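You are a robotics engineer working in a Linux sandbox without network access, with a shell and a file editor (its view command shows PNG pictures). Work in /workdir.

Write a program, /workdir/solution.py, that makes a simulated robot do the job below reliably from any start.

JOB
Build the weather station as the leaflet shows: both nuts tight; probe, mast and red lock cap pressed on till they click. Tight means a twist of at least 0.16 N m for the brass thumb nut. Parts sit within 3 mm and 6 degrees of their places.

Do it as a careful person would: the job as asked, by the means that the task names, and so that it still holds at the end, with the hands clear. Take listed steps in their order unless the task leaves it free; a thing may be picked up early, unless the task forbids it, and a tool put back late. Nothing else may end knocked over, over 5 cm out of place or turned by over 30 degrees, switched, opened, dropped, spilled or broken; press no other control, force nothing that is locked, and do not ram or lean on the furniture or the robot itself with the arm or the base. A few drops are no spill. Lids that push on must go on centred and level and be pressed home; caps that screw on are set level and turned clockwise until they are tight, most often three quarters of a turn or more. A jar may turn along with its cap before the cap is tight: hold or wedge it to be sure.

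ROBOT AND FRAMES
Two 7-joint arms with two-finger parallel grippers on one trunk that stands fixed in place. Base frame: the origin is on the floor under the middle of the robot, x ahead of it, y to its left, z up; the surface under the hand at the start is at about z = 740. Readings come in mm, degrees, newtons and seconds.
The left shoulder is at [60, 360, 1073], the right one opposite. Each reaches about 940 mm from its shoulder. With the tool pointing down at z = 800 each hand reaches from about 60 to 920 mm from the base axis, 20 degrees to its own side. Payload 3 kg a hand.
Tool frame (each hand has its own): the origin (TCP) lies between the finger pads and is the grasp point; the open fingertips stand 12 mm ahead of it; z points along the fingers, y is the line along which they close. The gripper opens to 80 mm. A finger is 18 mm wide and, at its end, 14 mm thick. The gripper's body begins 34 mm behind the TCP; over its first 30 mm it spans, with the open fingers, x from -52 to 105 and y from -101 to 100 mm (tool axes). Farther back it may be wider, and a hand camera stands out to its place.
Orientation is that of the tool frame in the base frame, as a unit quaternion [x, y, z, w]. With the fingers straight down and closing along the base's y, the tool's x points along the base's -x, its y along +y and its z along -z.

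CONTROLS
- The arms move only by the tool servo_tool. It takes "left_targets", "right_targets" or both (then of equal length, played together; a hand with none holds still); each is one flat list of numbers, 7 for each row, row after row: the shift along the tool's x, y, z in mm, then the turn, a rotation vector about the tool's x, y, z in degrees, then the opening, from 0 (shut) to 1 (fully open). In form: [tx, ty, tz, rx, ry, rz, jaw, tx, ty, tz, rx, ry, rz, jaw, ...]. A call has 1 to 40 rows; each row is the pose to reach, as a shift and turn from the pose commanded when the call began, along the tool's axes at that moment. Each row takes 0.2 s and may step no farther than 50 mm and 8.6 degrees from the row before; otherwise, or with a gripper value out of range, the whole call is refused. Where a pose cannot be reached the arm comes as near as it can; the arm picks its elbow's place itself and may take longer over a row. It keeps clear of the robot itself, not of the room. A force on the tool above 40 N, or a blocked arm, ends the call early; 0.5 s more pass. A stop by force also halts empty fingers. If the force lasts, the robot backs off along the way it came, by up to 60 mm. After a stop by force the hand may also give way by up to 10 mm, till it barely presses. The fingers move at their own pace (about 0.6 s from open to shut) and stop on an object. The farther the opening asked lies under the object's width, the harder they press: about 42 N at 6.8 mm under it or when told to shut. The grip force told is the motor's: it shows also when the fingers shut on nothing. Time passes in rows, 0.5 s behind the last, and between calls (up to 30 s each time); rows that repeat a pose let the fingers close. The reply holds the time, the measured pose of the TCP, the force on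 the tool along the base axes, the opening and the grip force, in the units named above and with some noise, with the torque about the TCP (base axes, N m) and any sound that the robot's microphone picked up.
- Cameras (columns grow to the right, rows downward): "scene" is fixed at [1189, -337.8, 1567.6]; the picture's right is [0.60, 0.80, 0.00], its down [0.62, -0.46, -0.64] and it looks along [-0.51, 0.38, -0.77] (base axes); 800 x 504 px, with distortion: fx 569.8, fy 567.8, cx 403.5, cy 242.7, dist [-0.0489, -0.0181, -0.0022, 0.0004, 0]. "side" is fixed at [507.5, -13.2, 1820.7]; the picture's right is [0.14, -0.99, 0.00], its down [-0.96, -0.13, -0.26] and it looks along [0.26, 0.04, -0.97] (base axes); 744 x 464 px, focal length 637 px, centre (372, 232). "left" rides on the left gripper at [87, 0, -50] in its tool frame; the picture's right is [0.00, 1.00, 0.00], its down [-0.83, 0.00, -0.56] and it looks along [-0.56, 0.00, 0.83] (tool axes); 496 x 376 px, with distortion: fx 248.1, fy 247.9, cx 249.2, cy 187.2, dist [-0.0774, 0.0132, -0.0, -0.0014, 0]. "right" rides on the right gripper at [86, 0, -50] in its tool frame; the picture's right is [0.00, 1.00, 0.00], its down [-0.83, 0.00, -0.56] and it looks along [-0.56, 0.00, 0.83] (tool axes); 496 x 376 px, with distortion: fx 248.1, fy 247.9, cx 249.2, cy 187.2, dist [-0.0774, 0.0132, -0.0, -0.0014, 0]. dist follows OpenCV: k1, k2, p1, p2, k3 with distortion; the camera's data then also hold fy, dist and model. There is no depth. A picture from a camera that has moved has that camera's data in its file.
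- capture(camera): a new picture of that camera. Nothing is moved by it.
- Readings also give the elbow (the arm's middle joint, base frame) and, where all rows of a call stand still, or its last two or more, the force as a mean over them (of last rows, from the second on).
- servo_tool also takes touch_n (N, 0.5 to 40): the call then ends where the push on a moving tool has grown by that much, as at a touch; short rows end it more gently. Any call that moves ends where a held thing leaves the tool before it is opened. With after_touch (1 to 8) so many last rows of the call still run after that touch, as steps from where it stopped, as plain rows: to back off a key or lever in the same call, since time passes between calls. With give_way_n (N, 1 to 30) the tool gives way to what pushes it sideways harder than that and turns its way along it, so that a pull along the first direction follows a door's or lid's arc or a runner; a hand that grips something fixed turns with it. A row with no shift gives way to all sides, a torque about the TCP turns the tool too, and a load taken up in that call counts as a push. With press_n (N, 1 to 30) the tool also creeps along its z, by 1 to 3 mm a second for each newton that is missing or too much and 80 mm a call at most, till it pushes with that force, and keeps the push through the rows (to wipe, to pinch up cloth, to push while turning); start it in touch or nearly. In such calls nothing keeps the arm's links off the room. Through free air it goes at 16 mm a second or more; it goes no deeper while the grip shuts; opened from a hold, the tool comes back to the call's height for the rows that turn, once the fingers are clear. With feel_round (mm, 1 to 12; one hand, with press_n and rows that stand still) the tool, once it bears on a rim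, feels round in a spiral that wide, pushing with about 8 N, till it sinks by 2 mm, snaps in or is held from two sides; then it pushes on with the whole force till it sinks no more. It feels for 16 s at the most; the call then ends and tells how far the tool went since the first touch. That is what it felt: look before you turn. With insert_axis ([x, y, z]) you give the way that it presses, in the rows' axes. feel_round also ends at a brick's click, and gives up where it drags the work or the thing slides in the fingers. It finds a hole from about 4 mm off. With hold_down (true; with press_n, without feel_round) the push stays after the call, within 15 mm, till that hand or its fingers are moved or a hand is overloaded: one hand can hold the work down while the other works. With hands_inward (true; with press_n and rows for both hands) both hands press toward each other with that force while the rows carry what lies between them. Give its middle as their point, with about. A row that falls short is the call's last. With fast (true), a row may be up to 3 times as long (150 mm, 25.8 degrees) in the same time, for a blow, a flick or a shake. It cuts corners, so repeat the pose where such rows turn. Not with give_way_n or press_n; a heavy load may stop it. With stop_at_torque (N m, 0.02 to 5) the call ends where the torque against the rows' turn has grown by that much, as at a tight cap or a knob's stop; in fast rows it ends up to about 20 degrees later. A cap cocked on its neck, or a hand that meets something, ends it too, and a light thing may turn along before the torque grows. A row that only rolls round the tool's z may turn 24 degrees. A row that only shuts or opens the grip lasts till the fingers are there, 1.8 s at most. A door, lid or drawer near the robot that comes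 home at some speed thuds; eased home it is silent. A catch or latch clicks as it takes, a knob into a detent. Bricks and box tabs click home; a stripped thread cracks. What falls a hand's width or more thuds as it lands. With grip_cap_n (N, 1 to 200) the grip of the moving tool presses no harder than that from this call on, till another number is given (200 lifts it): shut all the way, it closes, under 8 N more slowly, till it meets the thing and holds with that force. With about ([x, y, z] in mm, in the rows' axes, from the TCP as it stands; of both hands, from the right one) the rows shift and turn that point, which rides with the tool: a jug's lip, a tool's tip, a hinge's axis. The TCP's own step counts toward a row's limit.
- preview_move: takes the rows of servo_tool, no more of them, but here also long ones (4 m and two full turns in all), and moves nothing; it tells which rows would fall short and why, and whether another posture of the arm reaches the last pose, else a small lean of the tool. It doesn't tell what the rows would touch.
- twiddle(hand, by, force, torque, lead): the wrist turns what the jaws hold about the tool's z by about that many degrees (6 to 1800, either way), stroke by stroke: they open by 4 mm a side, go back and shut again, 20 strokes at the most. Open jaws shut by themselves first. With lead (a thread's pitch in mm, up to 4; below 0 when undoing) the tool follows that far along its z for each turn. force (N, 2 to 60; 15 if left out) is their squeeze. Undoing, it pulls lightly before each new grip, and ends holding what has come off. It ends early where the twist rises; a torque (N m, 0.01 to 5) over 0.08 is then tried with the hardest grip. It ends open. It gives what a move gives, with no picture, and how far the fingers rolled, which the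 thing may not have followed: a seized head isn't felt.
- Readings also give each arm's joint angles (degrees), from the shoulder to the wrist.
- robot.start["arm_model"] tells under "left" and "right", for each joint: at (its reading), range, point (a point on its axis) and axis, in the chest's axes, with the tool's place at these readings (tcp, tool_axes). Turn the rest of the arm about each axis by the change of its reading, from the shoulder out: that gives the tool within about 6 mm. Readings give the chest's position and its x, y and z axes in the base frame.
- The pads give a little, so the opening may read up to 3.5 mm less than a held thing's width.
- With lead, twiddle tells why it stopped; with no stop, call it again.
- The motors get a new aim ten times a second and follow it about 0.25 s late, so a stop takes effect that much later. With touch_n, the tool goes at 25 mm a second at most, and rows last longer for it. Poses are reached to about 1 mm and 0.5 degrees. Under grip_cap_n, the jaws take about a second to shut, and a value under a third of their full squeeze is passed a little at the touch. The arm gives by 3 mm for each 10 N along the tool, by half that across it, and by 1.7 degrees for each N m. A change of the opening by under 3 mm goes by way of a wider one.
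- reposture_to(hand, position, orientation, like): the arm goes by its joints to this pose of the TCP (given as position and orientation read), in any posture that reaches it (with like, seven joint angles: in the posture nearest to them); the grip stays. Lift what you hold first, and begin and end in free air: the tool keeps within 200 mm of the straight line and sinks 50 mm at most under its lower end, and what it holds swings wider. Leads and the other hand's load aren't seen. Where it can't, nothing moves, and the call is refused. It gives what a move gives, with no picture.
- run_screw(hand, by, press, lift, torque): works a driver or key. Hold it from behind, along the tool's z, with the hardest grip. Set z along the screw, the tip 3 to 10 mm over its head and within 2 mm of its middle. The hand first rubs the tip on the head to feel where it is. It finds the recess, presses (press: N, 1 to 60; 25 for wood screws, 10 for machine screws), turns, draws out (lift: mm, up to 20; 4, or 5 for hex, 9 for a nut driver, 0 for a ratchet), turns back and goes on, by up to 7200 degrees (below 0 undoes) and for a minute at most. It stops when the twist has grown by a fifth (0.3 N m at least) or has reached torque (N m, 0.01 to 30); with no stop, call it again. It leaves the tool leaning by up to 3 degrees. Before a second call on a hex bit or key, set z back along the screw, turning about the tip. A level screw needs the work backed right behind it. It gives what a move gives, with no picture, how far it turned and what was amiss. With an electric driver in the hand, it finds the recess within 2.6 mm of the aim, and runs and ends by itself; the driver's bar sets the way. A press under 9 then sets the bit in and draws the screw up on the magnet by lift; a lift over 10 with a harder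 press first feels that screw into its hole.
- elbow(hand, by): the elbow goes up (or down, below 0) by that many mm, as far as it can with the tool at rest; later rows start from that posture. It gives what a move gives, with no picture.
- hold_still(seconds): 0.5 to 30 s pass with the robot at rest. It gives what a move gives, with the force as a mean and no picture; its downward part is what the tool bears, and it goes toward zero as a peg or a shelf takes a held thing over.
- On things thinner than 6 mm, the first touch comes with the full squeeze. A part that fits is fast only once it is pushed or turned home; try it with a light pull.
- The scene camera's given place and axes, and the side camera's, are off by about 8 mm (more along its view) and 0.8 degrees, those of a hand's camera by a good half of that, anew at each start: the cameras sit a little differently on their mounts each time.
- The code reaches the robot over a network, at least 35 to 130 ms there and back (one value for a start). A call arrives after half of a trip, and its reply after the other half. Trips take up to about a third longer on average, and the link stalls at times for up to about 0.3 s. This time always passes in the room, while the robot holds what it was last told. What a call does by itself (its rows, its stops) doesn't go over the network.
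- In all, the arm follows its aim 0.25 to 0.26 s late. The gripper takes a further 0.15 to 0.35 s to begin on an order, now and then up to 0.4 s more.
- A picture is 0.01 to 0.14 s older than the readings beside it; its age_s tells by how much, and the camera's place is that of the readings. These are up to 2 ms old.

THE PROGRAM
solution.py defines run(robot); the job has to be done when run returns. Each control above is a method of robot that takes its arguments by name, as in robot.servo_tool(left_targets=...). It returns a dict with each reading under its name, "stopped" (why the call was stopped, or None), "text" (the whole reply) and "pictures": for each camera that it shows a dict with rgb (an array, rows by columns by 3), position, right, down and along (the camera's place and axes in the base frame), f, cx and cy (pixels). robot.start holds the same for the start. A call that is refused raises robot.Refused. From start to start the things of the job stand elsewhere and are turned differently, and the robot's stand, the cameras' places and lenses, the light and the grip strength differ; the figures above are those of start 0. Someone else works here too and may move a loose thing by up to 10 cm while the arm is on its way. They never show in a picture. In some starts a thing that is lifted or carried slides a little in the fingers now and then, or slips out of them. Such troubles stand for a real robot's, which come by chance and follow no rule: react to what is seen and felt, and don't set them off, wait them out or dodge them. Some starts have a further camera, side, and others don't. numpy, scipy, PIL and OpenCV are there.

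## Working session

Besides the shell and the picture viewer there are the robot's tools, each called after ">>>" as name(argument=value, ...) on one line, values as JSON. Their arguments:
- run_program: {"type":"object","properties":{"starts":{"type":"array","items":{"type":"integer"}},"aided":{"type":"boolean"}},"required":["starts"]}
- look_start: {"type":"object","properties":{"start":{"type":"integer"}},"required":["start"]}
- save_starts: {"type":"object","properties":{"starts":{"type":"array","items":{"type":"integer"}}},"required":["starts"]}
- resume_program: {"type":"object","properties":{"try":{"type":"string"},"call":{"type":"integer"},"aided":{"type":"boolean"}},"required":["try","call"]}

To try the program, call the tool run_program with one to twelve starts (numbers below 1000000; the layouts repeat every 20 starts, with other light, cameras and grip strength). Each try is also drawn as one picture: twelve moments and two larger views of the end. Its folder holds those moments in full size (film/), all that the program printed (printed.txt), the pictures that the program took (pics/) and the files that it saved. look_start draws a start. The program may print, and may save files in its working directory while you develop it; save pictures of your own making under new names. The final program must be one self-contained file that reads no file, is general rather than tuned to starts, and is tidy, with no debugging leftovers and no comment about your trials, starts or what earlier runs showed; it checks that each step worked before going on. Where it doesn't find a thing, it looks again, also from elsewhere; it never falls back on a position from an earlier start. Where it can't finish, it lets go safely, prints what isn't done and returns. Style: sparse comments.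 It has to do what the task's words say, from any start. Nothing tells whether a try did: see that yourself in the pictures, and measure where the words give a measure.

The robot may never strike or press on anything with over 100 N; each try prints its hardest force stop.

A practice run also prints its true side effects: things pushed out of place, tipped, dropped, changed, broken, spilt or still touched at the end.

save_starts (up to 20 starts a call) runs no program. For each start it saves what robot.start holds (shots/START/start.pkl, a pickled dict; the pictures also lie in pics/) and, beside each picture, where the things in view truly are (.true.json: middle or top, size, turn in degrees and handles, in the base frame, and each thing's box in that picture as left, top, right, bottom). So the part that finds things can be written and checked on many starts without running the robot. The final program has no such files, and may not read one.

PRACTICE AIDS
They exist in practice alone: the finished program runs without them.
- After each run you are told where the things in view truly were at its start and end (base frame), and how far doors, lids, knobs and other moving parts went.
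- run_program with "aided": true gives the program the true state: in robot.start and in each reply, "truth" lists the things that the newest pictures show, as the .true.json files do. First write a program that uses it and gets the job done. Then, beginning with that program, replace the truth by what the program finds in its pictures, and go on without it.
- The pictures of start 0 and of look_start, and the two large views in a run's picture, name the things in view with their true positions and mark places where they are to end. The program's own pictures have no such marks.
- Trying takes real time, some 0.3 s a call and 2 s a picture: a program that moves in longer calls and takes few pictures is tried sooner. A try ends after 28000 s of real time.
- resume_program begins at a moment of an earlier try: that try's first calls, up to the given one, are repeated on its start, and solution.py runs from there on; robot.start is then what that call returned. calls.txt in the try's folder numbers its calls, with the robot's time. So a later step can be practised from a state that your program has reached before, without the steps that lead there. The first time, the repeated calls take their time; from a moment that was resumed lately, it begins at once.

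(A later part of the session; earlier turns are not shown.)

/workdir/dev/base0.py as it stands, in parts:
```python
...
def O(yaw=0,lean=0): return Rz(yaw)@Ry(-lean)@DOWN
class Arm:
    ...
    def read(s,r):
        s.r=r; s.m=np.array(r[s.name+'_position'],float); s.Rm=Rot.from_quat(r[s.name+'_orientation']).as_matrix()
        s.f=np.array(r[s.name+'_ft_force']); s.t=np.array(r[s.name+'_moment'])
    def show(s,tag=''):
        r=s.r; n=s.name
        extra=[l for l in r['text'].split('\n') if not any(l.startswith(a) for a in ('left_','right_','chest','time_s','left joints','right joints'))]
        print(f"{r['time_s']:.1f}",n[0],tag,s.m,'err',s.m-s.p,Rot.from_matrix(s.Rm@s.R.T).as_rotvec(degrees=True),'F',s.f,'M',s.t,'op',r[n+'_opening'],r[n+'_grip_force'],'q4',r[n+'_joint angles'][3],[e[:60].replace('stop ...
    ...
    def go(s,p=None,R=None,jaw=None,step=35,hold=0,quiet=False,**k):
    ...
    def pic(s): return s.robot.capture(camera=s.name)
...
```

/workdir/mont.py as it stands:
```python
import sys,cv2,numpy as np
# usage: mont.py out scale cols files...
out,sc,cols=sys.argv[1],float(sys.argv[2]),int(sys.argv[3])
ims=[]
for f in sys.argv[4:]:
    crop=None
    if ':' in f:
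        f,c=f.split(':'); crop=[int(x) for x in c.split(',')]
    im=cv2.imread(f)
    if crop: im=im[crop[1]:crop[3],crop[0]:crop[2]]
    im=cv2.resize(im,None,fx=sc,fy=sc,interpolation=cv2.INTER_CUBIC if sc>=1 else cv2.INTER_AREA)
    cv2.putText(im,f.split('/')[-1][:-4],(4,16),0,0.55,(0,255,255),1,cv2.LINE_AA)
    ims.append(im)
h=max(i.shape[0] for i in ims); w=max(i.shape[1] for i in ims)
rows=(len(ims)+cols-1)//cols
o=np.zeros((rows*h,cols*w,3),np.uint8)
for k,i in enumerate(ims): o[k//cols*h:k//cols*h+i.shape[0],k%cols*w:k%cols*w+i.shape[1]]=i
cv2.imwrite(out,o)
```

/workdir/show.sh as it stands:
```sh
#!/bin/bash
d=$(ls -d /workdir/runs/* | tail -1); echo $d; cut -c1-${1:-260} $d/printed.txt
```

```bash
cd /workdir; ./show.sh 220 | grep -v "op 7[0-9]\|op 80"; tail -2 runs/008*/calls.txt
```

```text
/workdir/runs/008_start0
137.4 l  [666.2 377.8 763.3] err [ 1.25 -0.42  1.15] [ 0.08  0.08 -0.35] F [0.1 0.1 0.1] M [ 0.    0.03 -0.02] op 56.4 41.8 q4 112.1 
142.4 l  [759.9  59.1 908.7] err [ 0.95 -1.14 -1.6 ] [0.   0.   0.05] F [ 1.   0.1 -0.4] M [-0.03  0.    0.02] op 56.4 41.7 q4 67.0 
143.5 l  [761.   58.1 903.7] err [ 0.75 -2.14 -0.6 ] [0.   0.   0.05] F [ 0.4  0.4 -0.6] M [-0.01 -0.01  0.  ] op 56.4 41.6 q4 66.3 
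145.3 l  [760.6  58.7 901.8] err [ 0.35 -1.54  5.5 ] [ 0.16 -0.    0.05] F [ 0.8 -0.1  0.2] M [ 0.05 -0.01  0.02] op 56.4 42.5 q4 66.6 ['#6 (left hand): the force on the tool changed ']
148.1 l rows [759.2  60.  900.4] err [ 0.25 -0.24  0.1 ] [0.   0.   0.05] F [ 0.2  0.7 -0.2] M [-0.01  0.01  0.01] op 56.4 42.2 q4 67.6 
149.3 l rows [759.4  60.  898. ] err [ 0.45 -0.24 -0.3 ] [0.   0.   0.05] F [-0.1 -0.6  0.2] M [-0.01  0.02 -0.01] op 56.4 42.1 q4 67.6 
152.1 l  [759.   61.5 846.3] err [ 0.05  1.26 -0.7 ] [0.   0.   0.05] F [-0.8  0.   0.3] M [-0.01  0.01  0.  ] op 56.4 42.4 q4 68.0 
164.2 l  [756.5 378.2 763. ] err [0.45 0.08 0.1 ] [ 0.    0.   -0.19] F [ 0.4 -0.6  0.3] M [ 0.    0.02 -0.03] op 56.7 41.9 q4 88.3 
169.2 l  [760.9  60.8 909.9] err [ 1.95  0.71 -0.1 ] [-0.24 -0.24 -0.43] F [-1.   0.8  0.3] M [-0.02  0.02 -0.03] op 56.7 42.9 q4 67.3 
170.3 l  [760.3  63.4 904. ] err [1.35 1.81 0.  ] [-0.24 -0.08 -0.43] F [ 0.1  0.4 -0.9] M [ 0.02  0.02 -0.01] op 56.7 41.5 q4 68.0 
172.5 l  [759.5  61.6 896. ] err [0.55 0.01 0.  ] [-0.24 -0.08 -0.43] F [-0.7 -0.1 -0.5] M [ 0.01 -0.03 -0.04] op 56.7 42.3 q4 68.2 
173.8 l  [759.1  61.5 890.6] err [ 0.15  1.41 43.6 ] [-0.24 -0.08 -0.43] F [0.6 0.1 0.3] M [ 0.02 -0.01  0.02] op 56.7 42.5 q4 68.5 ['#3 (left hand): the force on the tool changed ']
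185.5 l  [847.4 214.6 764.1] err [ 0.34 -0.03 -1.2 ] [ 0.15  0.19 -0.13] F [-0.1  0.2 -0.7] M [ 0.   -0.02  0.03] op 56.9 41.9 q4 39.6 
189.7 l  [757.9  61.  910.5] err [-1.05  0.06 -0.6 ] [ 0.23  0.13 -0.37] F [-0.9  0.3  0. ] M [ 0.02 -0.01 -0.01] op 56.8 42.0 q4 74.8 
190.8 l  [758.3  61.3 908.7] err [-0.65  0.36  3.6 ] [ 0.07 -0.01 -0.19] F [-0.9 -0.1  7. ] M [0.01 0.06 0.03] op 56.8 42.3 q4 74.8 
193.0 l  [758.5  61.7 896.5] err [-0.45  0.76 -0.6 ] [ 0.06 -0.17 -0.1 ] F [ 2.5 -0.1  0.2] M [-0.02 -0.02  0.09] op 56.8 42.4 q4 75.1 
194.2 l  [759.   61.4 890.9] err [ 0.05  0.46 30.8 ] [ 0.15  0.07 -0.2 ] F [ 1.1  0.1 -0.5] M [-0.02  0.    0.01] op 56.8 41.4 q4 74.8 ['#3 (left hand): the force on the tool changed ']
207.3 l  [846.5 378.7 762.1] err [ 0.53 -0.18  0.9 ] [ 0.    0.   -0.19] F [-0.3  0.2  0.1] M [ 0.01 -0.04  0.  ] op 57.6 42.2 q4 48.2 
212.3 l  [756.1  59.4 909.1] err [-2.85 -0.64  0.  ] [ 0.16 -0.    0.05] F [ 0.6  0.  -1.1] M [-0.02  0.03  0.  ] op 57.6 42.3 q4 68.6 
213.5 l  [755.7  58.6 904. ] err [-2.25 -0.44  0.9 ] [ 0.16 -0.    0.05] F [-0.3  1.2 -0.6] M [-0.02  0.05  0.  ] op 57.6 42.2 q4 68.7 
215.0 l  [757.   58.9 900.8] err [-0.95 -0.14  5.7 ] [ 0.16 -0.    0.05] F [-0.2  0.   0.9] M [-0.07 -0.01 -0.02] op 57.6 42.0 q4 68.3 ['#5 (left hand): the force on the tool changed ']
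217.8 l rows [759.5  59.6 899.3] err [ 0.55 -0.44  0.  ] [ 0.16 -0.    0.05] F [-0.7 -0.2 -0.1] M [ 0.02  0.   -0.01] op 57.6 42.2 q4 67.5 
219.0 l rows [759.5  59.5 896.9] err [ 0.55 -0.54 -0.4 ] [ 0.16 -0.    0.05] F [ 0.  -1.2 -0.5] M [-0.02  0.03  0.02] op 57.6 41.8 q4 67.5 
220.5 l  [759.5  59.4 889.6] err [ 0.55 -0.64 14.5 ] [ 0.16 -0.    0.05] F [ 0.2 -0.2  0.4] M [-0.03 -0.01  0.01] op 57.6 42.4 q4 67.6 ['#4 (left hand): the force on the tool changed ']
226.7 l  [660.4  75.9 930.3] err [0.4 0.9 0.3] [0.34 0.   0.23] F [-0.2  0.4  0.3] M [-0.01 -0.02 -0.02] op 43.5 0.0 q4 99.6 
228.7 l  [668.9  75.8 786.9] err [ 0.41  2.83 -0.1 ] [ 0.11 -0.11  0.  ] F [-0.6 -1.4  0. ] M [-0.02  0.01 -0.01] op 43.5 0.1 q4 97.0 
230.1 l  [668.4  74.5 764. ] err [-0.09  1.53  0.  ] [ 0.11 -0.11  0.  ] F [-0.5 -0.1 -0.7] M [0.02 0.03 0.04] op 43.5 0.1 q4 96.0 
231.1 l fine1 [0.21 0.33 1.1 ] [668.7  73.3 763.1] err [0.12 1.87 0.1 ] [ 0.11 -0.11  0.  ] F [-0.6 -0.4  0.1] M [0.04 0.01 0.01] op 43.5 0.0 q4 95.8 
232.8 l  [668.7  73.3 763. ] err [0.12 1.87 0.  ] [ 0.11 -0.11  0.  ] F [ 0.4  0.6 -0.9] M [-0.03  0.04 -0.02] op 22.0 42.1 q4 95.8 
234.8 l  [668.3  71.7 922. ] err [-0.28  0.27 -1.  ] [ 0.11 -0.11  0.  ] F [ 1.2  0.3 -1. ] M [ 0.01 -0.02  0.  ] op 22.0 42.1 q4 97.5 
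236.5 l  [758.7 103.6 915.9] err [-0.97  1.2  -1.1 ] [ 0.11 -0.11 -0.11] F [-1.1 -0.2 -0.4] M [ 0.01 -0.03 -0.01] op 22.0 41.8 q4 74.6 
237.4 l  [759.2 103.  904. ] err [-0.47  0.6   0.  ] [ 0.11 -0.11  0.  ] F [ 0.1  0.4 -0.1] M [-0.02  0.02  0.  ] op 22.0 41.7 q4 74.8 
238.5 l fine1 [ 0.13  0.1  -0.2 ] [759.8 102.5 903.8] err [-0.35  0.71 -0.2 ] [ 0.11 -0.11  0.  ] F [ 0.  -0.2 -0.7] M [0.03 0.   0.  ] op 22.0 42.0 q4 74.4 
240.0 l  [760.1 102.4 902.6] err [-0.05  0.61 12.6 ] [ 0.11 -0.11  0.  ] F [ 0.4 -0.2  0.2] M [-0.01  0.02  0.02] op 22.0 42.3 q4 74.3 ['#5 (left hand): the force on the tool changed ']
244.4 l feel [759.4 103.5 896.1] err [-0.7  1.1 -6.5] [ 0.11 -0.11  0.  ] F [ 0.8 -0.4  0.4] M [-0.04 -0.06 -0.01] op 22.0 42.4 q4 74.8 ['the left tool went since the first touch: [-0.8, 0.9, -6.7]', '#5 (left hand): it 
194 244.4 s servo_tool
195 244.6 s capture
```

```bash
cd /workdir; cat > dev/exp7.py <<'E'
def run(robot):
    L=Arm(robot,'left'); R=Arm(robot,'right'); L.jaw=0
    for i in range(3):
        r=robot.twiddle(hand='left',by=1800,force=15,torque=0.22,lead=1.0)
        L.read(r); L.show('twiddle'); print(r['text'][-700:]); print([k for k in r if not k.startswith(('left','right'))]); L.pic()
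        if r['stopped']: break
E
cat dev/base0.py dev/exp7.py > solution.py
```

```text
(no output)
```

>>> resume_program(try="runs/008_start0", call=195)

```text
start 0: the program ran to its end; ended at 258 s after 2 calls; force stops 1, the hardest at 40 N; side effects: none; picture: runs/009_start0/film.png
truly, at the start (base frame, mm): station foot middle [789.0, 39.0, 818.0], turned -90.0 degrees; louvre plate middle [668.0, 213.0, 757.0], turned -90.0 degrees; louvre plate middle [758.0, 214.0, 757.0], turned -90.0 degrees; louvre plate middle [848.0, 214.0, 757.0], turned -90.0 degrees; louvre plate middle [667.0, 378.0, 757.0], turned -90.0 degrees; louvre plate middle [757.0, 379.0, 757.0], turned -90.0 degrees; shield roof middle [847.0, 379.0, 755.0], turned -90.0 degrees; rotor bearing middle [765.0, -86.0, 758.0], turned -90.0 degrees; rotor hub middle [761.0, -161.0, 755.0], turned -90.0 degrees; wind cup middle [679.0, -291.0, 773.0], turned -90.0 degrees; wind cup middle [764.0, -291.0, 773.0], turned -90.0 degrees; wind cup middle [849.0, -290.0, 773.0], turned -90.0 degrees; humidity probe middle [845.0, -86.0, 779.0], turned -90.0 degrees; brass thumb nut middle [669.0, 73.0, 755.0], turned -90.0 degrees; brass thumb nut middle [669.0, 3.0, 755.0], turned -90.0 degrees; rotor mast middle [845.0, -151.0, 791.0], turned -90.0 degrees
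truly, at the end (base frame, mm): station foot middle [759.0, 61.0, 818.0], turned -91.0 degrees; louvre plate middle [759.0, 61.0, 787.0], turned -91.0 degrees; louvre plate middle [759.0, 62.0, 804.0], turned -91.0 degrees; louvre plate middle [759.0, 62.0, 855.0], turned -91.0 degrees; louvre plate middle [759.0, 61.0, 821.0], turned -91.0 degrees; louvre plate middle [759.0, 61.0, 838.0], turned -91.0 degrees; shield roof middle [847.0, 379.0, 755.0], turned -90.0 degrees; rotor bearing middle [765.0, -86.0, 758.0], turned -90.0 degrees; rotor hub middle [761.0, -161.0, 755.0], turned -90.0 degrees; wind cup middle [680.0, -291.0, 773.0], turned -90.0 degrees; wind cup middle [765.0, -291.0, 773.0], turned -90.0 degrees; wind cup middle [850.0, -290.0, 773.0], turned -90.0 degrees; brass thumb nut middle [669.0, 73.0, 755.0], turned -90.0 degrees; brass thumb nut middle [669.0, 3.0, 755.0], turned -90.0 degrees; rotor mast middle [846.0, -151.0, 791.0], turned -90.0 degrees; lock cap middle [670.0, -112.0, 761.0], turned -90.0 degrees
258.1 l twiddle [758.   99.2 900.9] err [-0.1  0.   1.1] [-0.11 -0.   -0.  ] F [-0.4 -0.6 -0.1] M [ 0.01  0.   -0.02] op 0.0 31.8 q4 74.8 ['stops so far: 1, the hardest at 40 N', 'fingers rolled: 0.0', 'strokes: 0', 'stopped: the jaws are shut, and hold nothing']
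[0.01, 0.0, -0.02]
left_opening: 0.0
left_grip_force: 31.8
left_joint angles: [19.0, 46.0, 2.1, 74.8, -1.9, 59.1, 21.5]
left_elbow: [329.0, 268.8, 1232.2]
right_position: [552.5, -300.1, 979.4]
right_orientation: [0.002, 1.0, 0.004, -0.007]
right_ft_force: [-0.3, 0.1, -0.3]
right_mean force: [-0.18, 0.03, 0.02]
right_moment: [0.02, 0.05, 0.01]
right_opening: 31.9
right_grip_force: 0.2
right_joint angles: [22.1, -1.4, -15.3, 134.7, 0.3, 47.4, 6.7]
right_elbow: [135.3, -354.0, 1388.9]
chest position: [-0.1, 0.1, 1073.1]
chest axes: [[1.0, 0.0, 0.0], [0.0, 1.0, 0.0], [0.0, 0.0, 1.0]]
stops so far: 1, the hardest at 40 N
fingers rolled: 0.0
strokes: 0
stopped: the jaws are shut, and hold nothing
['stopped', 'text', 'time_s', 'chest position', 'chest axes', 'stops so far', 'fingers rolled', 'strokes', 'pictures']
```

```bash
cd /workdir; ./show.sh 620 | grep -v "^right_\|^chest"; tail -2 runs/009*/calls.txt
```

```text
/workdir/runs/009_start0
258.1 l twiddle [758.   99.2 900.9] err [-0.1  0.   1.1] [-0.11 -0.   -0.  ] F [-0.4 -0.6 -0.1] M [ 0.01  0.   -0.02] op 0.0 31.8 q4 74.8 ['stops so far: 1, the hardest at 40 N', 'fingers rolled: 0.0', 'strokes: 0', 'stopped: the jaws are shut, and hold nothing']
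[0.01, 0.0, -0.02]
left_opening: 0.0
left_grip_force: 31.8
left_joint angles: [19.0, 46.0, 2.1, 74.8, -1.9, 59.1, 21.5]
left_elbow: [329.0, 268.8, 1232.2]
stops so far: 1, the hardest at 40 N
fingers rolled: 0.0
strokes: 0
stopped: the jaws are shut, and hold nothing
['stopped', 'text', 'time_s', 'chest position', 'chest axes', 'stops so far', 'fingers rolled', 'strokes', 'pictures']
196 258.1 s twiddle
197 258.2 s capture
```

```bash
cd /workdir; cat > dev/exp8.py <<'E'
def run(robot):
    L=Arm(robot,'left'); R=Arm(robot,'right')
    def shot(A,p,yaw=0,lean=0):
        A.go(p,O(yaw,lean),hold=2,step=45,quiet=True); A.pic()
    def aim(A,t,yaw,lean,d):
        Q=O(yaw,lean); p=np.array(t)-Q@(np.array([87,0,-50])+d*np.array([-.56,0,.83])); shot(A,p,yaw,lean)
    R.go([520,-330,1000],quiet=True)
    shot(L,[690,110,940]); shot(L,[690,300,940])
    for yaw,lean in ((45,0),(-20,22),(-85,0)): aim(L,[740,260,760],yaw,lean,165)
    L.go([520,330,1000],O(-45),quiet=True)
    shot(R,[690,-60,940]); shot(R,[690,-250,940])
    for yaw,lean in ((-45,0),(20,22),(85,0)): aim(R,[735,-160,760],yaw,lean,175)
E
cat dev/base0.py dev/exp8.py > solution.py
```

```text
(no output)
```

>>> run_program(starts=[1,5,8,12,13,16,19,14])

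```text
start 1: the program ran to its end; ended at 28 s after 22 calls; force stops 0; side effects: none; picture: runs/010_start1/film.png
truly, at the start (base frame, mm): station foot middle [785.0, 40.0, 818.0], turned -90.0 degrees; louvre plate middle [665.0, 215.0, 757.0], turned -90.0 degrees; louvre plate middle [755.0, 215.0, 757.0], turned -90.0 degrees; louvre plate middle [845.0, 215.0, 757.0], turned -90.0 degrees; louvre plate middle [665.0, 380.0, 757.0], turned -90.0 degrees; louvre plate middle [755.0, 380.0, 757.0], turned -90.0 degrees; shield roof middle [845.0, 380.0, 755.0], turned -90.0 degrees; rotor bearing middle [760.0, -85.0, 758.0], turned -90.0 degrees; rotor hub middle [755.0, -160.0, 755.0], turned -90.0 degrees; wind cup middle [673.0, -289.0, 773.0], turned -90.0 degrees; wind cup middle [758.0, -289.0, 773.0], turned -90.0 degrees; wind cup middle [843.0, -289.0, 773.0], turned -90.0 degrees; humidity probe middle [840.0, -85.0, 779.0], turned -90.0 degrees; brass thumb nut middle [665.0, 75.0, 755.0], turned -90.0 degrees; brass thumb nut middle [665.0, 5.0, 755.0], turned -90.0 degrees; rotor mast middle [840.0, -150.0, 791.0], turned -90.0 degrees
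truly, at the end (base frame, mm): station foot middle [785.0, 40.0, 818.0], turned -90.0 degrees; louvre plate middle [665.0, 215.0, 757.0], turned -90.0 degrees; louvre plate middle [755.0, 215.0, 757.0], turned -90.0 degrees; louvre plate middle [845.0, 215.0, 757.0], turned -90.0 degrees; louvre plate middle [665.0, 380.0, 757.0], turned -90.0 degrees; louvre plate middle [755.0, 380.0, 757.0], turned -90.0 degrees; shield roof middle [845.0, 380.0, 755.0], turned -90.0 degrees; rotor bearing middle [760.0, -85.0, 758.0], turned -90.0 degrees; rotor hub middle [755.0, -160.0, 755.0], turned -90.0 degrees; wind cup middle [673.0, -289.0, 773.0], turned -90.0 degrees; wind cup middle [758.0, -289.0, 773.0], turned -90.0 degrees; wind cup middle [843.0, -289.0, 773.0], turned -90.0 degrees; humidity probe middle [840.0, -85.0, 779.0], turned -90.0 degrees; brass thumb nut middle [665.0, 75.0, 755.0], turned -90.0 degrees; brass thumb nut middle [665.0, 5.0, 755.0], turned -90.0 degrees; rotor mast middle [840.0, -150.0, 791.0], turned -90.0 degrees

start 5: the program ran to its end; ended at 28 s after 22 calls; force stops 0; side effects: none; picture: runs/010_start5/film.png
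truly, at the start (base frame, mm): station foot middle [790.0, 30.0, 818.0], turned -90.0 degrees; louvre plate middle [669.0, 205.0, 757.0], turned -90.0 degrees; louvre plate middle [759.0, 205.0, 757.0], turned -90.0 degrees; louvre plate middle [849.0, 206.0, 757.0], turned -90.0 degrees; louvre plate middle [668.0, 370.0, 757.0], turned -90.0 degrees; louvre plate middle [758.0, 370.0, 757.0], turned -90.0 degrees; shield roof middle [848.0, 371.0, 755.0], turned -90.0 degrees; rotor bearing middle [766.0, -95.0, 758.0], turned -90.0 degrees; rotor hub middle [761.0, -170.0, 755.0], turned -90.0 degrees; wind cup middle [680.0, -300.0, 773.0], turned -90.0 degrees; wind cup middle [765.0, -299.0, 773.0], turned -90.0 degrees; wind cup middle [850.0, -299.0, 773.0], turned -90.0 degrees; humidity probe middle [846.0, -94.0, 779.0], turned -90.0 degrees; brass thumb nut middle [670.0, 65.0, 755.0], turned -90.0 degrees; brass thumb nut middle [670.0, -5.0, 755.0], turned -90.0 degrees; rotor mast middle [846.0, -159.0, 791.0], turned -90.0 degrees
truly, at the end (base frame, mm): station foot middle [790.0, 30.0, 818.0], turned -90.0 degrees; louvre plate middle [669.0, 205.0, 757.0], turned -90.0 degrees; louvre plate middle [759.0, 205.0, 757.0], turned -90.0 degrees; louvre plate middle [849.0, 206.0, 757.0], turned -90.0 degrees; louvre plate middle [668.0, 370.0, 757.0], turned -90.0 degrees; louvre plate middle [758.0, 370.0, 757.0], turned -90.0 degrees; shield roof middle [848.0, 371.0, 755.0], turned -90.0 degrees; rotor bearing middle [766.0, -95.0, 758.0], turned -90.0 degrees; rotor hub middle [761.0, -170.0, 755.0], turned -90.0 degrees; wind cup middle [680.0, -300.0, 773.0], turned -90.0 degrees; wind cup middle [765.0, -299.0, 773.0], turned -90.0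 degrees; wind cup middle [850.0, -299.0, 773.0], turned -90.0 degrees; humidity probe middle [846.0, -94.0, 779.0], turned -90.0 degrees; brass thumb nut middle [670.0, 65.0, 755.0], turned -90.0 degrees; brass thumb nut middle [670.0, -5.0, 755.0], turned -90.0 degrees; rotor mast middle [846.0, -159.0, 791.0], turned -90.0 degrees

start 8: the program ran to its end; ended at 30 s after 22 calls; force stops 0; side effects: none; picture: runs/010_start8/film.png
truly, at the start (base frame, mm): station foot middle [788.0, 54.0, 818.0], turned -90.0 degrees; louvre plate middle [669.0, 230.0, 757.0], turned -90.0 degrees; louvre plate middle [759.0, 229.0, 757.0], turned -90.0 degrees; louvre plate middle [849.0, 228.0, 757.0], turned -90.0 degrees; louvre plate middle [670.0, 395.0, 757.0], turned -90.0 degrees; louvre plate middle [760.0, 394.0, 757.0], turned -90.0 degrees; shield roof middle [850.0, 393.0, 755.0], turned -90.0 degrees; rotor bearing middle [762.0, -71.0, 758.0], turned -90.0 degrees; rotor hub middle [756.0, -146.0, 755.0], turned -90.0 degrees; wind cup middle [673.0, -275.0, 773.0], turned -90.0 degrees; wind cup middle [758.0, -276.0, 773.0], turned -90.0 degrees; wind cup middle [843.0, -276.0, 773.0], turned -90.0 degrees; humidity probe middle [842.0, -72.0, 779.0], turned -90.0 degrees; brass thumb nut middle [668.0, 90.0, 755.0], turned -90.0 degrees; brass thumb nut middle [667.0, 20.0, 755.0], turned -90.0 degrees; rotor mast middle [841.0, -137.0, 791.0], turned -90.0 degrees
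truly, at the end (base frame, mm): station foot middle [788.0, 54.0, 818.0], turned -90.0 degrees; louvre plate middle [669.0, 230.0, 757.0], turned -90.0 degrees; louvre plate middle [759.0, 229.0, 757.0], turned -90.0 degrees; louvre plate middle [849.0, 228.0, 757.0], turned -90.0 degrees; louvre plate middle [670.0, 395.0, 757.0], turned -90.0 degrees; louvre plate middle [760.0, 394.0, 757.0], turned -90.0 degrees; shield roof middle [850.0, 393.0, 755.0], turned -90.0 degrees; rotor bearing middle [762.0, -71.0, 758.0], turned -90.0 degrees; rotor hub middle [756.0, -146.0, 755.0], turned -90.0 degrees; wind cup middle [673.0, -275.0, 773.0], turned -90.0 degrees; wind cup middle [758.0, -276.0, 773.0], turned -90.0 degrees; wind cup middle [843.0, -276.0, 773.0], turned -90.0 degrees; humidity probe middle [842.0, -72.0, 779.0], turned -90.0 degrees; brass thumb nut middle [668.0, 90.0, 755.0], turned -90.0 degrees; brass thumb nut middle [667.0, 20.0, 755.0], turned -90.0 degrees; rotor mast middle [841.0, -137.0, 791.0], turned -90.0 degrees

start 12: the program ran to its end; ended at 29 s after 22 calls; force stops 0; side effects: none; picture: runs/010_start12/film.png
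truly, at the start (base frame, mm): station foot middle [781.0, 53.0, 818.0], turned -91.0 degrees; louvre plate middle [665.0, 230.0, 757.0], turned -91.0 degrees; louvre plate middle [754.0, 228.0, 757.0], turned -91.0 degrees; louvre plate middle [844.0, 227.0, 757.0], turned -91.0 degrees; louvre plate middle [668.0, 395.0, 757.0], turned -91.0 degrees; louvre plate middle [758.0, 393.0, 757.0], turned -91.0 degrees; shield roof middle [848.0, 392.0, 755.0], turned -91.0 degrees; rotor bearing middle [754.0, -72.0, 758.0], turned -91.0 degrees; rotor hub middle [747.0, -147.0, 755.0], turned -91.0 degrees; wind cup middle [663.0, -275.0, 773.0], turned -91.0 degrees; wind cup middle [748.0, -276.0, 773.0], turned -91.0 degrees; wind cup middle [833.0, -278.0, 773.0], turned -91.0 degrees; humidity probe middle [834.0, -73.0, 779.0], turned -91.0 degrees; brass thumb nut middle [662.0, 90.0, 755.0], turned -91.0 degrees; brass thumb nut middle [661.0, 20.0, 755.0], turned -91.0 degrees; rotor mast middle [833.0, -138.0, 791.0], turned -91.0 degrees
truly, at the end (base frame, mm): station foot middle [781.0, 53.0, 818.0], turned -91.0 degrees; louvre plate middle [665.0, 230.0, 757.0], turned -91.0 degrees; louvre plate middle [754.0, 228.0, 757.0], turned -91.0 degrees; louvre plate middle [844.0, 227.0, 757.0], turned -91.0 degrees; louvre plate middle [668.0, 395.0, 757.0], turned -91.0 degrees; louvre plate middle [758.0, 393.0, 757.0], turned -91.0 degrees; shield roof middle [848.0, 392.0, 755.0], turned -91.0 degrees; rotor bearing middle [754.0, -72.0, 758.0], turned -91.0 degrees; rotor hub middle [747.0, -147.0, 755.0], turned -91.0 degrees; wind cup middle [663.0, -275.0, 773.0], turned -91.0 degrees; wind cup middle [748.0, -276.0, 773.0], turned -91.0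 degrees; wind cup middle [833.0, -278.0, 773.0], turned -91.0 degrees; humidity probe middle [834.0, -73.0, 779.0], turned -91.0 degrees; brass thumb nut middle [662.0, 90.0, 755.0], turned -91.0 degrees; brass thumb nut middle [661.0, 20.0, 755.0], turned -91.0 degrees; rotor mast middle [833.0, -138.0, 791.0], turned -91.0 degrees

start 13: the program ran to its end; ended at 30 s after 22 calls; force stops 0; side effects: none; picture: runs/010_start13/film.png
truly, at the start (base frame, mm): station foot middle [785.0, 40.0, 818.0], turned -90.0 degrees; louvre plate middle [665.0, 215.0, 757.0], turned -90.0 degrees; louvre plate middle [755.0, 215.0, 757.0], turned -90.0 degrees; louvre plate middle [845.0, 215.0, 757.0], turned -90.0 degrees; louvre plate middle [665.0, 380.0, 757.0], turned -90.0 degrees; louvre plate middle [755.0, 380.0, 757.0], turned -90.0 degrees; shield roof middle [845.0, 380.0, 755.0], turned -90.0 degrees; rotor bearing middle [760.0, -85.0, 758.0], turned -90.0 degrees; rotor hub middle [755.0, -160.0, 755.0], turned -90.0 degrees; wind cup middle [673.0, -289.0, 773.0], turned -90.0 degrees; wind cup middle [758.0, -289.0, 773.0], turned -90.0 degrees; wind cup middle [843.0, -289.0, 773.0], turned -90.0 degrees; humidity probe middle [840.0, -85.0, 779.0], turned -90.0 degrees; brass thumb nut middle [665.0, 75.0, 755.0], turned -90.0 degrees; brass thumb nut middle [665.0, 5.0, 755.0], turned -90.0 degrees; rotor mast middle [840.0, -150.0, 791.0], turned -90.0 degrees
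truly, at the end (base frame, mm): station foot middle [785.0, 40.0, 818.0], turned -90.0 degrees; louvre plate middle [665.0, 215.0, 757.0], turned -90.0 degrees; louvre plate middle [755.0, 215.0, 757.0], turned -90.0 degrees; louvre plate middle [845.0, 215.0, 757.0], turned -90.0 degrees; louvre plate middle [665.0, 380.0, 757.0], turned -90.0 degrees; louvre plate middle [755.0, 380.0, 757.0], turned -90.0 degrees; shield roof middle [845.0, 380.0, 755.0], turned -90.0 degrees; rotor bearing middle [760.0, -85.0, 758.0], turned -90.0 degrees; rotor hub middle [755.0, -160.0, 755.0], turned -90.0 degrees; wind cup middle [673.0, -289.0, 773.0], turned -90.0 degrees; wind cup middle [758.0, -289.0, 773.0], turned -90.0 degrees; wind cup middle [843.0, -289.0, 773.0], turned -90.0 degrees; humidity probe middle [840.0, -85.0, 779.0], turned -90.0 degrees; brass thumb nut middle [665.0, 75.0, 755.0], turned -90.0 degrees; brass thumb nut middle [665.0, 5.0, 755.0], turned -90.0 degrees; rotor mast middle [840.0, -150.0, 791.0], turned -90.0 degrees

start 16: the program ran to its end; ended at 30 s after 22 calls; force stops 0; side effects: none; picture: runs/010_start16/film.png
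truly, at the start (base frame, mm): station foot middle [783.0, 45.0, 818.0], turned -91.0 degrees; louvre plate middle [665.0, 221.0, 757.0], turned -91.0 degrees; louvre plate middle [755.0, 220.0, 757.0], turned -91.0 degrees; louvre plate middle [845.0, 219.0, 757.0], turned -91.0 degrees; louvre plate middle [667.0, 386.0, 757.0], turned -91.0 degrees; louvre plate middle [757.0, 385.0, 757.0], turned -91.0 degrees; shield roof middle [847.0, 384.0, 755.0], turned -91.0 degrees; rotor bearing middle [756.0, -80.0, 758.0], turned -91.0 degrees; rotor hub middle [750.0, -155.0, 755.0], turned -91.0 degrees; wind cup middle [666.0, -283.0, 773.0], turned -91.0 degrees; wind cup middle [751.0, -285.0, 773.0], turned -91.0 degrees; wind cup middle [836.0, -286.0, 773.0], turned -91.0 degrees; humidity probe middle [836.0, -81.0, 779.0], turned -91.0 degrees; brass thumb nut middle [663.0, 81.0, 755.0], turned -91.0 degrees; brass thumb nut middle [662.0, 11.0, 755.0], turned -91.0 degrees; rotor mast middle [835.0, -146.0, 791.0], turned -91.0 degrees
truly, at the end (base frame, mm): station foot middle [783.0, 45.0, 818.0], turned -91.0 degrees; louvre plate middle [665.0, 221.0, 757.0], turned -91.0 degrees; louvre plate middle [755.0, 220.0, 757.0], turned -91.0 degrees; louvre plate middle [845.0, 219.0, 757.0], turned -91.0 degrees; louvre plate middle [667.0, 386.0, 757.0], turned -91.0 degrees; louvre plate middle [757.0, 385.0, 757.0], turned -91.0 degrees; shield roof middle [847.0, 384.0, 755.0], turned -91.0 degrees; rotor bearing middle [756.0, -80.0, 758.0], turned -91.0 degrees; rotor hub middle [750.0, -155.0, 755.0], turned -91.0 degrees; wind cup middle [666.0, -283.0, 773.0], turned -91.0 degrees; wind cup middle [751.0, -285.0, 773.0], turned -91.0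 degrees; wind cup middle [836.0, -286.0, 773.0], turned -91.0 degrees; humidity probe middle [836.0, -81.0, 779.0], turned -91.0 degrees; brass thumb nut middle [663.0, 81.0, 755.0], turned -91.0 degrees; brass thumb nut middle [662.0, 11.0, 755.0], turned -91.0 degrees; rotor mast middle [835.0, -146.0, 791.0], turned -91.0 degrees

start 19: the program ran to its end; ended at 28 s after 22 calls; force stops 0; side effects: none; picture: runs/010_start19/film.png
truly, at the start (base frame, mm): station foot middle [791.0, 33.0, 818.0], turned -90.0 degrees; louvre plate middle [670.0, 208.0, 757.0], turned -90.0 degrees; louvre plate middle [760.0, 208.0, 757.0], turned -90.0 degrees; louvre plate middle [850.0, 208.0, 757.0], turned -90.0 degrees; louvre plate middle [669.0, 373.0, 757.0], turned -90.0 degrees; louvre plate middle [759.0, 373.0, 757.0], turned -90.0 degrees; shield roof middle [849.0, 373.0, 755.0], turned -90.0 degrees; rotor bearing middle [766.0, -92.0, 758.0], turned -90.0 degrees; rotor hub middle [761.0, -167.0, 755.0], turned -90.0 degrees; wind cup middle [680.0, -297.0, 773.0], turned -90.0 degrees; wind cup middle [765.0, -297.0, 773.0], turned -90.0 degrees; wind cup middle [850.0, -296.0, 773.0], turned -90.0 degrees; humidity probe middle [846.0, -92.0, 779.0], turned -90.0 degrees; brass thumb nut middle [671.0, 68.0, 755.0], turned -90.0 degrees; brass thumb nut middle [671.0, -2.0, 755.0], turned -90.0 degrees; rotor mast middle [846.0, -157.0, 791.0], turned -90.0 degrees
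truly, at the end (base frame, mm): station foot middle [791.0, 33.0, 818.0], turned -90.0 degrees; louvre plate middle [670.0, 208.0, 757.0], turned -90.0 degrees; louvre plate middle [760.0, 208.0, 757.0], turned -90.0 degrees; louvre plate middle [850.0, 208.0, 757.0], turned -90.0 degrees; louvre plate middle [669.0, 373.0, 757.0], turned -90.0 degrees; louvre plate middle [759.0, 373.0, 757.0], turned -90.0 degrees; shield roof middle [849.0, 373.0, 755.0], turned -90.0 degrees; rotor bearing middle [766.0, -92.0, 758.0], turned -90.0 degrees; rotor hub middle [761.0, -167.0, 755.0], turned -90.0 degrees; wind cup middle [680.0, -297.0, 773.0], turned -90.0 degrees; wind cup middle [765.0, -297.0, 773.0], turned -90.0 degrees; wind cup middle [850.0, -296.0, 773.0], turned -90.0 degrees; humidity probe middle [846.0, -92.0, 779.0], turned -90.0 degrees; brass thumb nut middle [671.0, 68.0, 755.0], turned -90.0 degrees; brass thumb nut middle [671.0, -2.0, 755.0], turned -90.0 degrees; rotor mast middle [846.0, -157.0, 791.0], turned -90.0 degrees

start 14: the program ran to its end; ended at 28 s after 22 calls; force stops 0; side effects: none; picture: runs/010_start14/film.png
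truly, at the start (base frame, mm): station foot middle [780.0, 34.0, 818.0], turned -92.0 degrees; louvre plate middle [665.0, 212.0, 757.0], turned -92.0 degrees; louvre plate middle [755.0, 210.0, 757.0], turned -92.0 degrees; louvre plate middle [845.0, 207.0, 757.0], turned -92.0 degrees; louvre plate middle [669.0, 377.0, 757.0], turned -92.0 degrees; louvre plate middle [759.0, 375.0, 757.0], turned -92.0 degrees; shield roof middle [849.0, 372.0, 755.0], turned -92.0 degrees; rotor bearing middle [751.0, -90.0, 758.0], turned -92.0 degrees; rotor hub middle [744.0, -165.0, 755.0], turned -92.0 degrees; wind cup middle [659.0, -292.0, 773.0], turned -92.0 degrees; wind cup middle [744.0, -295.0, 773.0], turned -92.0 degrees; wind cup middle [829.0, -297.0, 773.0], turned -92.0 degrees; humidity probe middle [831.0, -92.0, 779.0], turned -92.0 degrees; brass thumb nut middle [661.0, 72.0, 755.0], turned -92.0 degrees; brass thumb nut middle [659.0, 2.0, 755.0], turned -92.0 degrees; rotor mast middle [830.0, -157.0, 791.0], turned -92.0 degrees
truly, at the end (base frame, mm): station foot middle [780.0, 34.0, 818.0], turned -92.0 degrees; louvre plate middle [665.0, 212.0, 757.0], turned -92.0 degrees; louvre plate middle [755.0, 210.0, 757.0], turned -92.0 degrees; louvre plate middle [845.0, 207.0, 757.0], turned -92.0 degrees; louvre plate middle [669.0, 377.0, 757.0], turned -92.0 degrees; louvre plate middle [759.0, 375.0, 757.0], turned -92.0 degrees; shield roof middle [849.0, 372.0, 755.0], turned -92.0 degrees; rotor bearing middle [751.0, -90.0, 758.0], turned -92.0 degrees; rotor hub middle [744.0, -165.0, 755.0], turned -92.0 degrees; wind cup middle [659.0, -292.0, 773.0], turned -92.0 degrees; wind cup middle [744.0, -295.0, 773.0], turned -92.0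 degrees; wind cup middle [829.0, -297.0, 773.0], turned -92.0 degrees; humidity probe middle [831.0, -92.0, 779.0], turned -92.0 degrees; brass thumb nut middle [661.0, 72.0, 755.0], turned -92.0 degrees; brass thumb nut middle [659.0, 2.0, 755.0], turned -92.0 degrees; rotor mast middle [830.0, -157.0, 791.0], turned -92.0 degrees
```

```bash
cd /workdir; ls runs; P=runs/*_start12/pics; python3 mont.py /tmp/a.png 0.8 5 $(ls $P/*left.png | tail -5) $(ls $P/*right.png | tail -5)
```

```text
002_start0
003_start1
004_start1
005_start0
006_start0
007_start0
008_start0
009_start0
010_start1
010_start12
010_start13
010_start14
010_start16
010_start19
010_start5
010_start8
```

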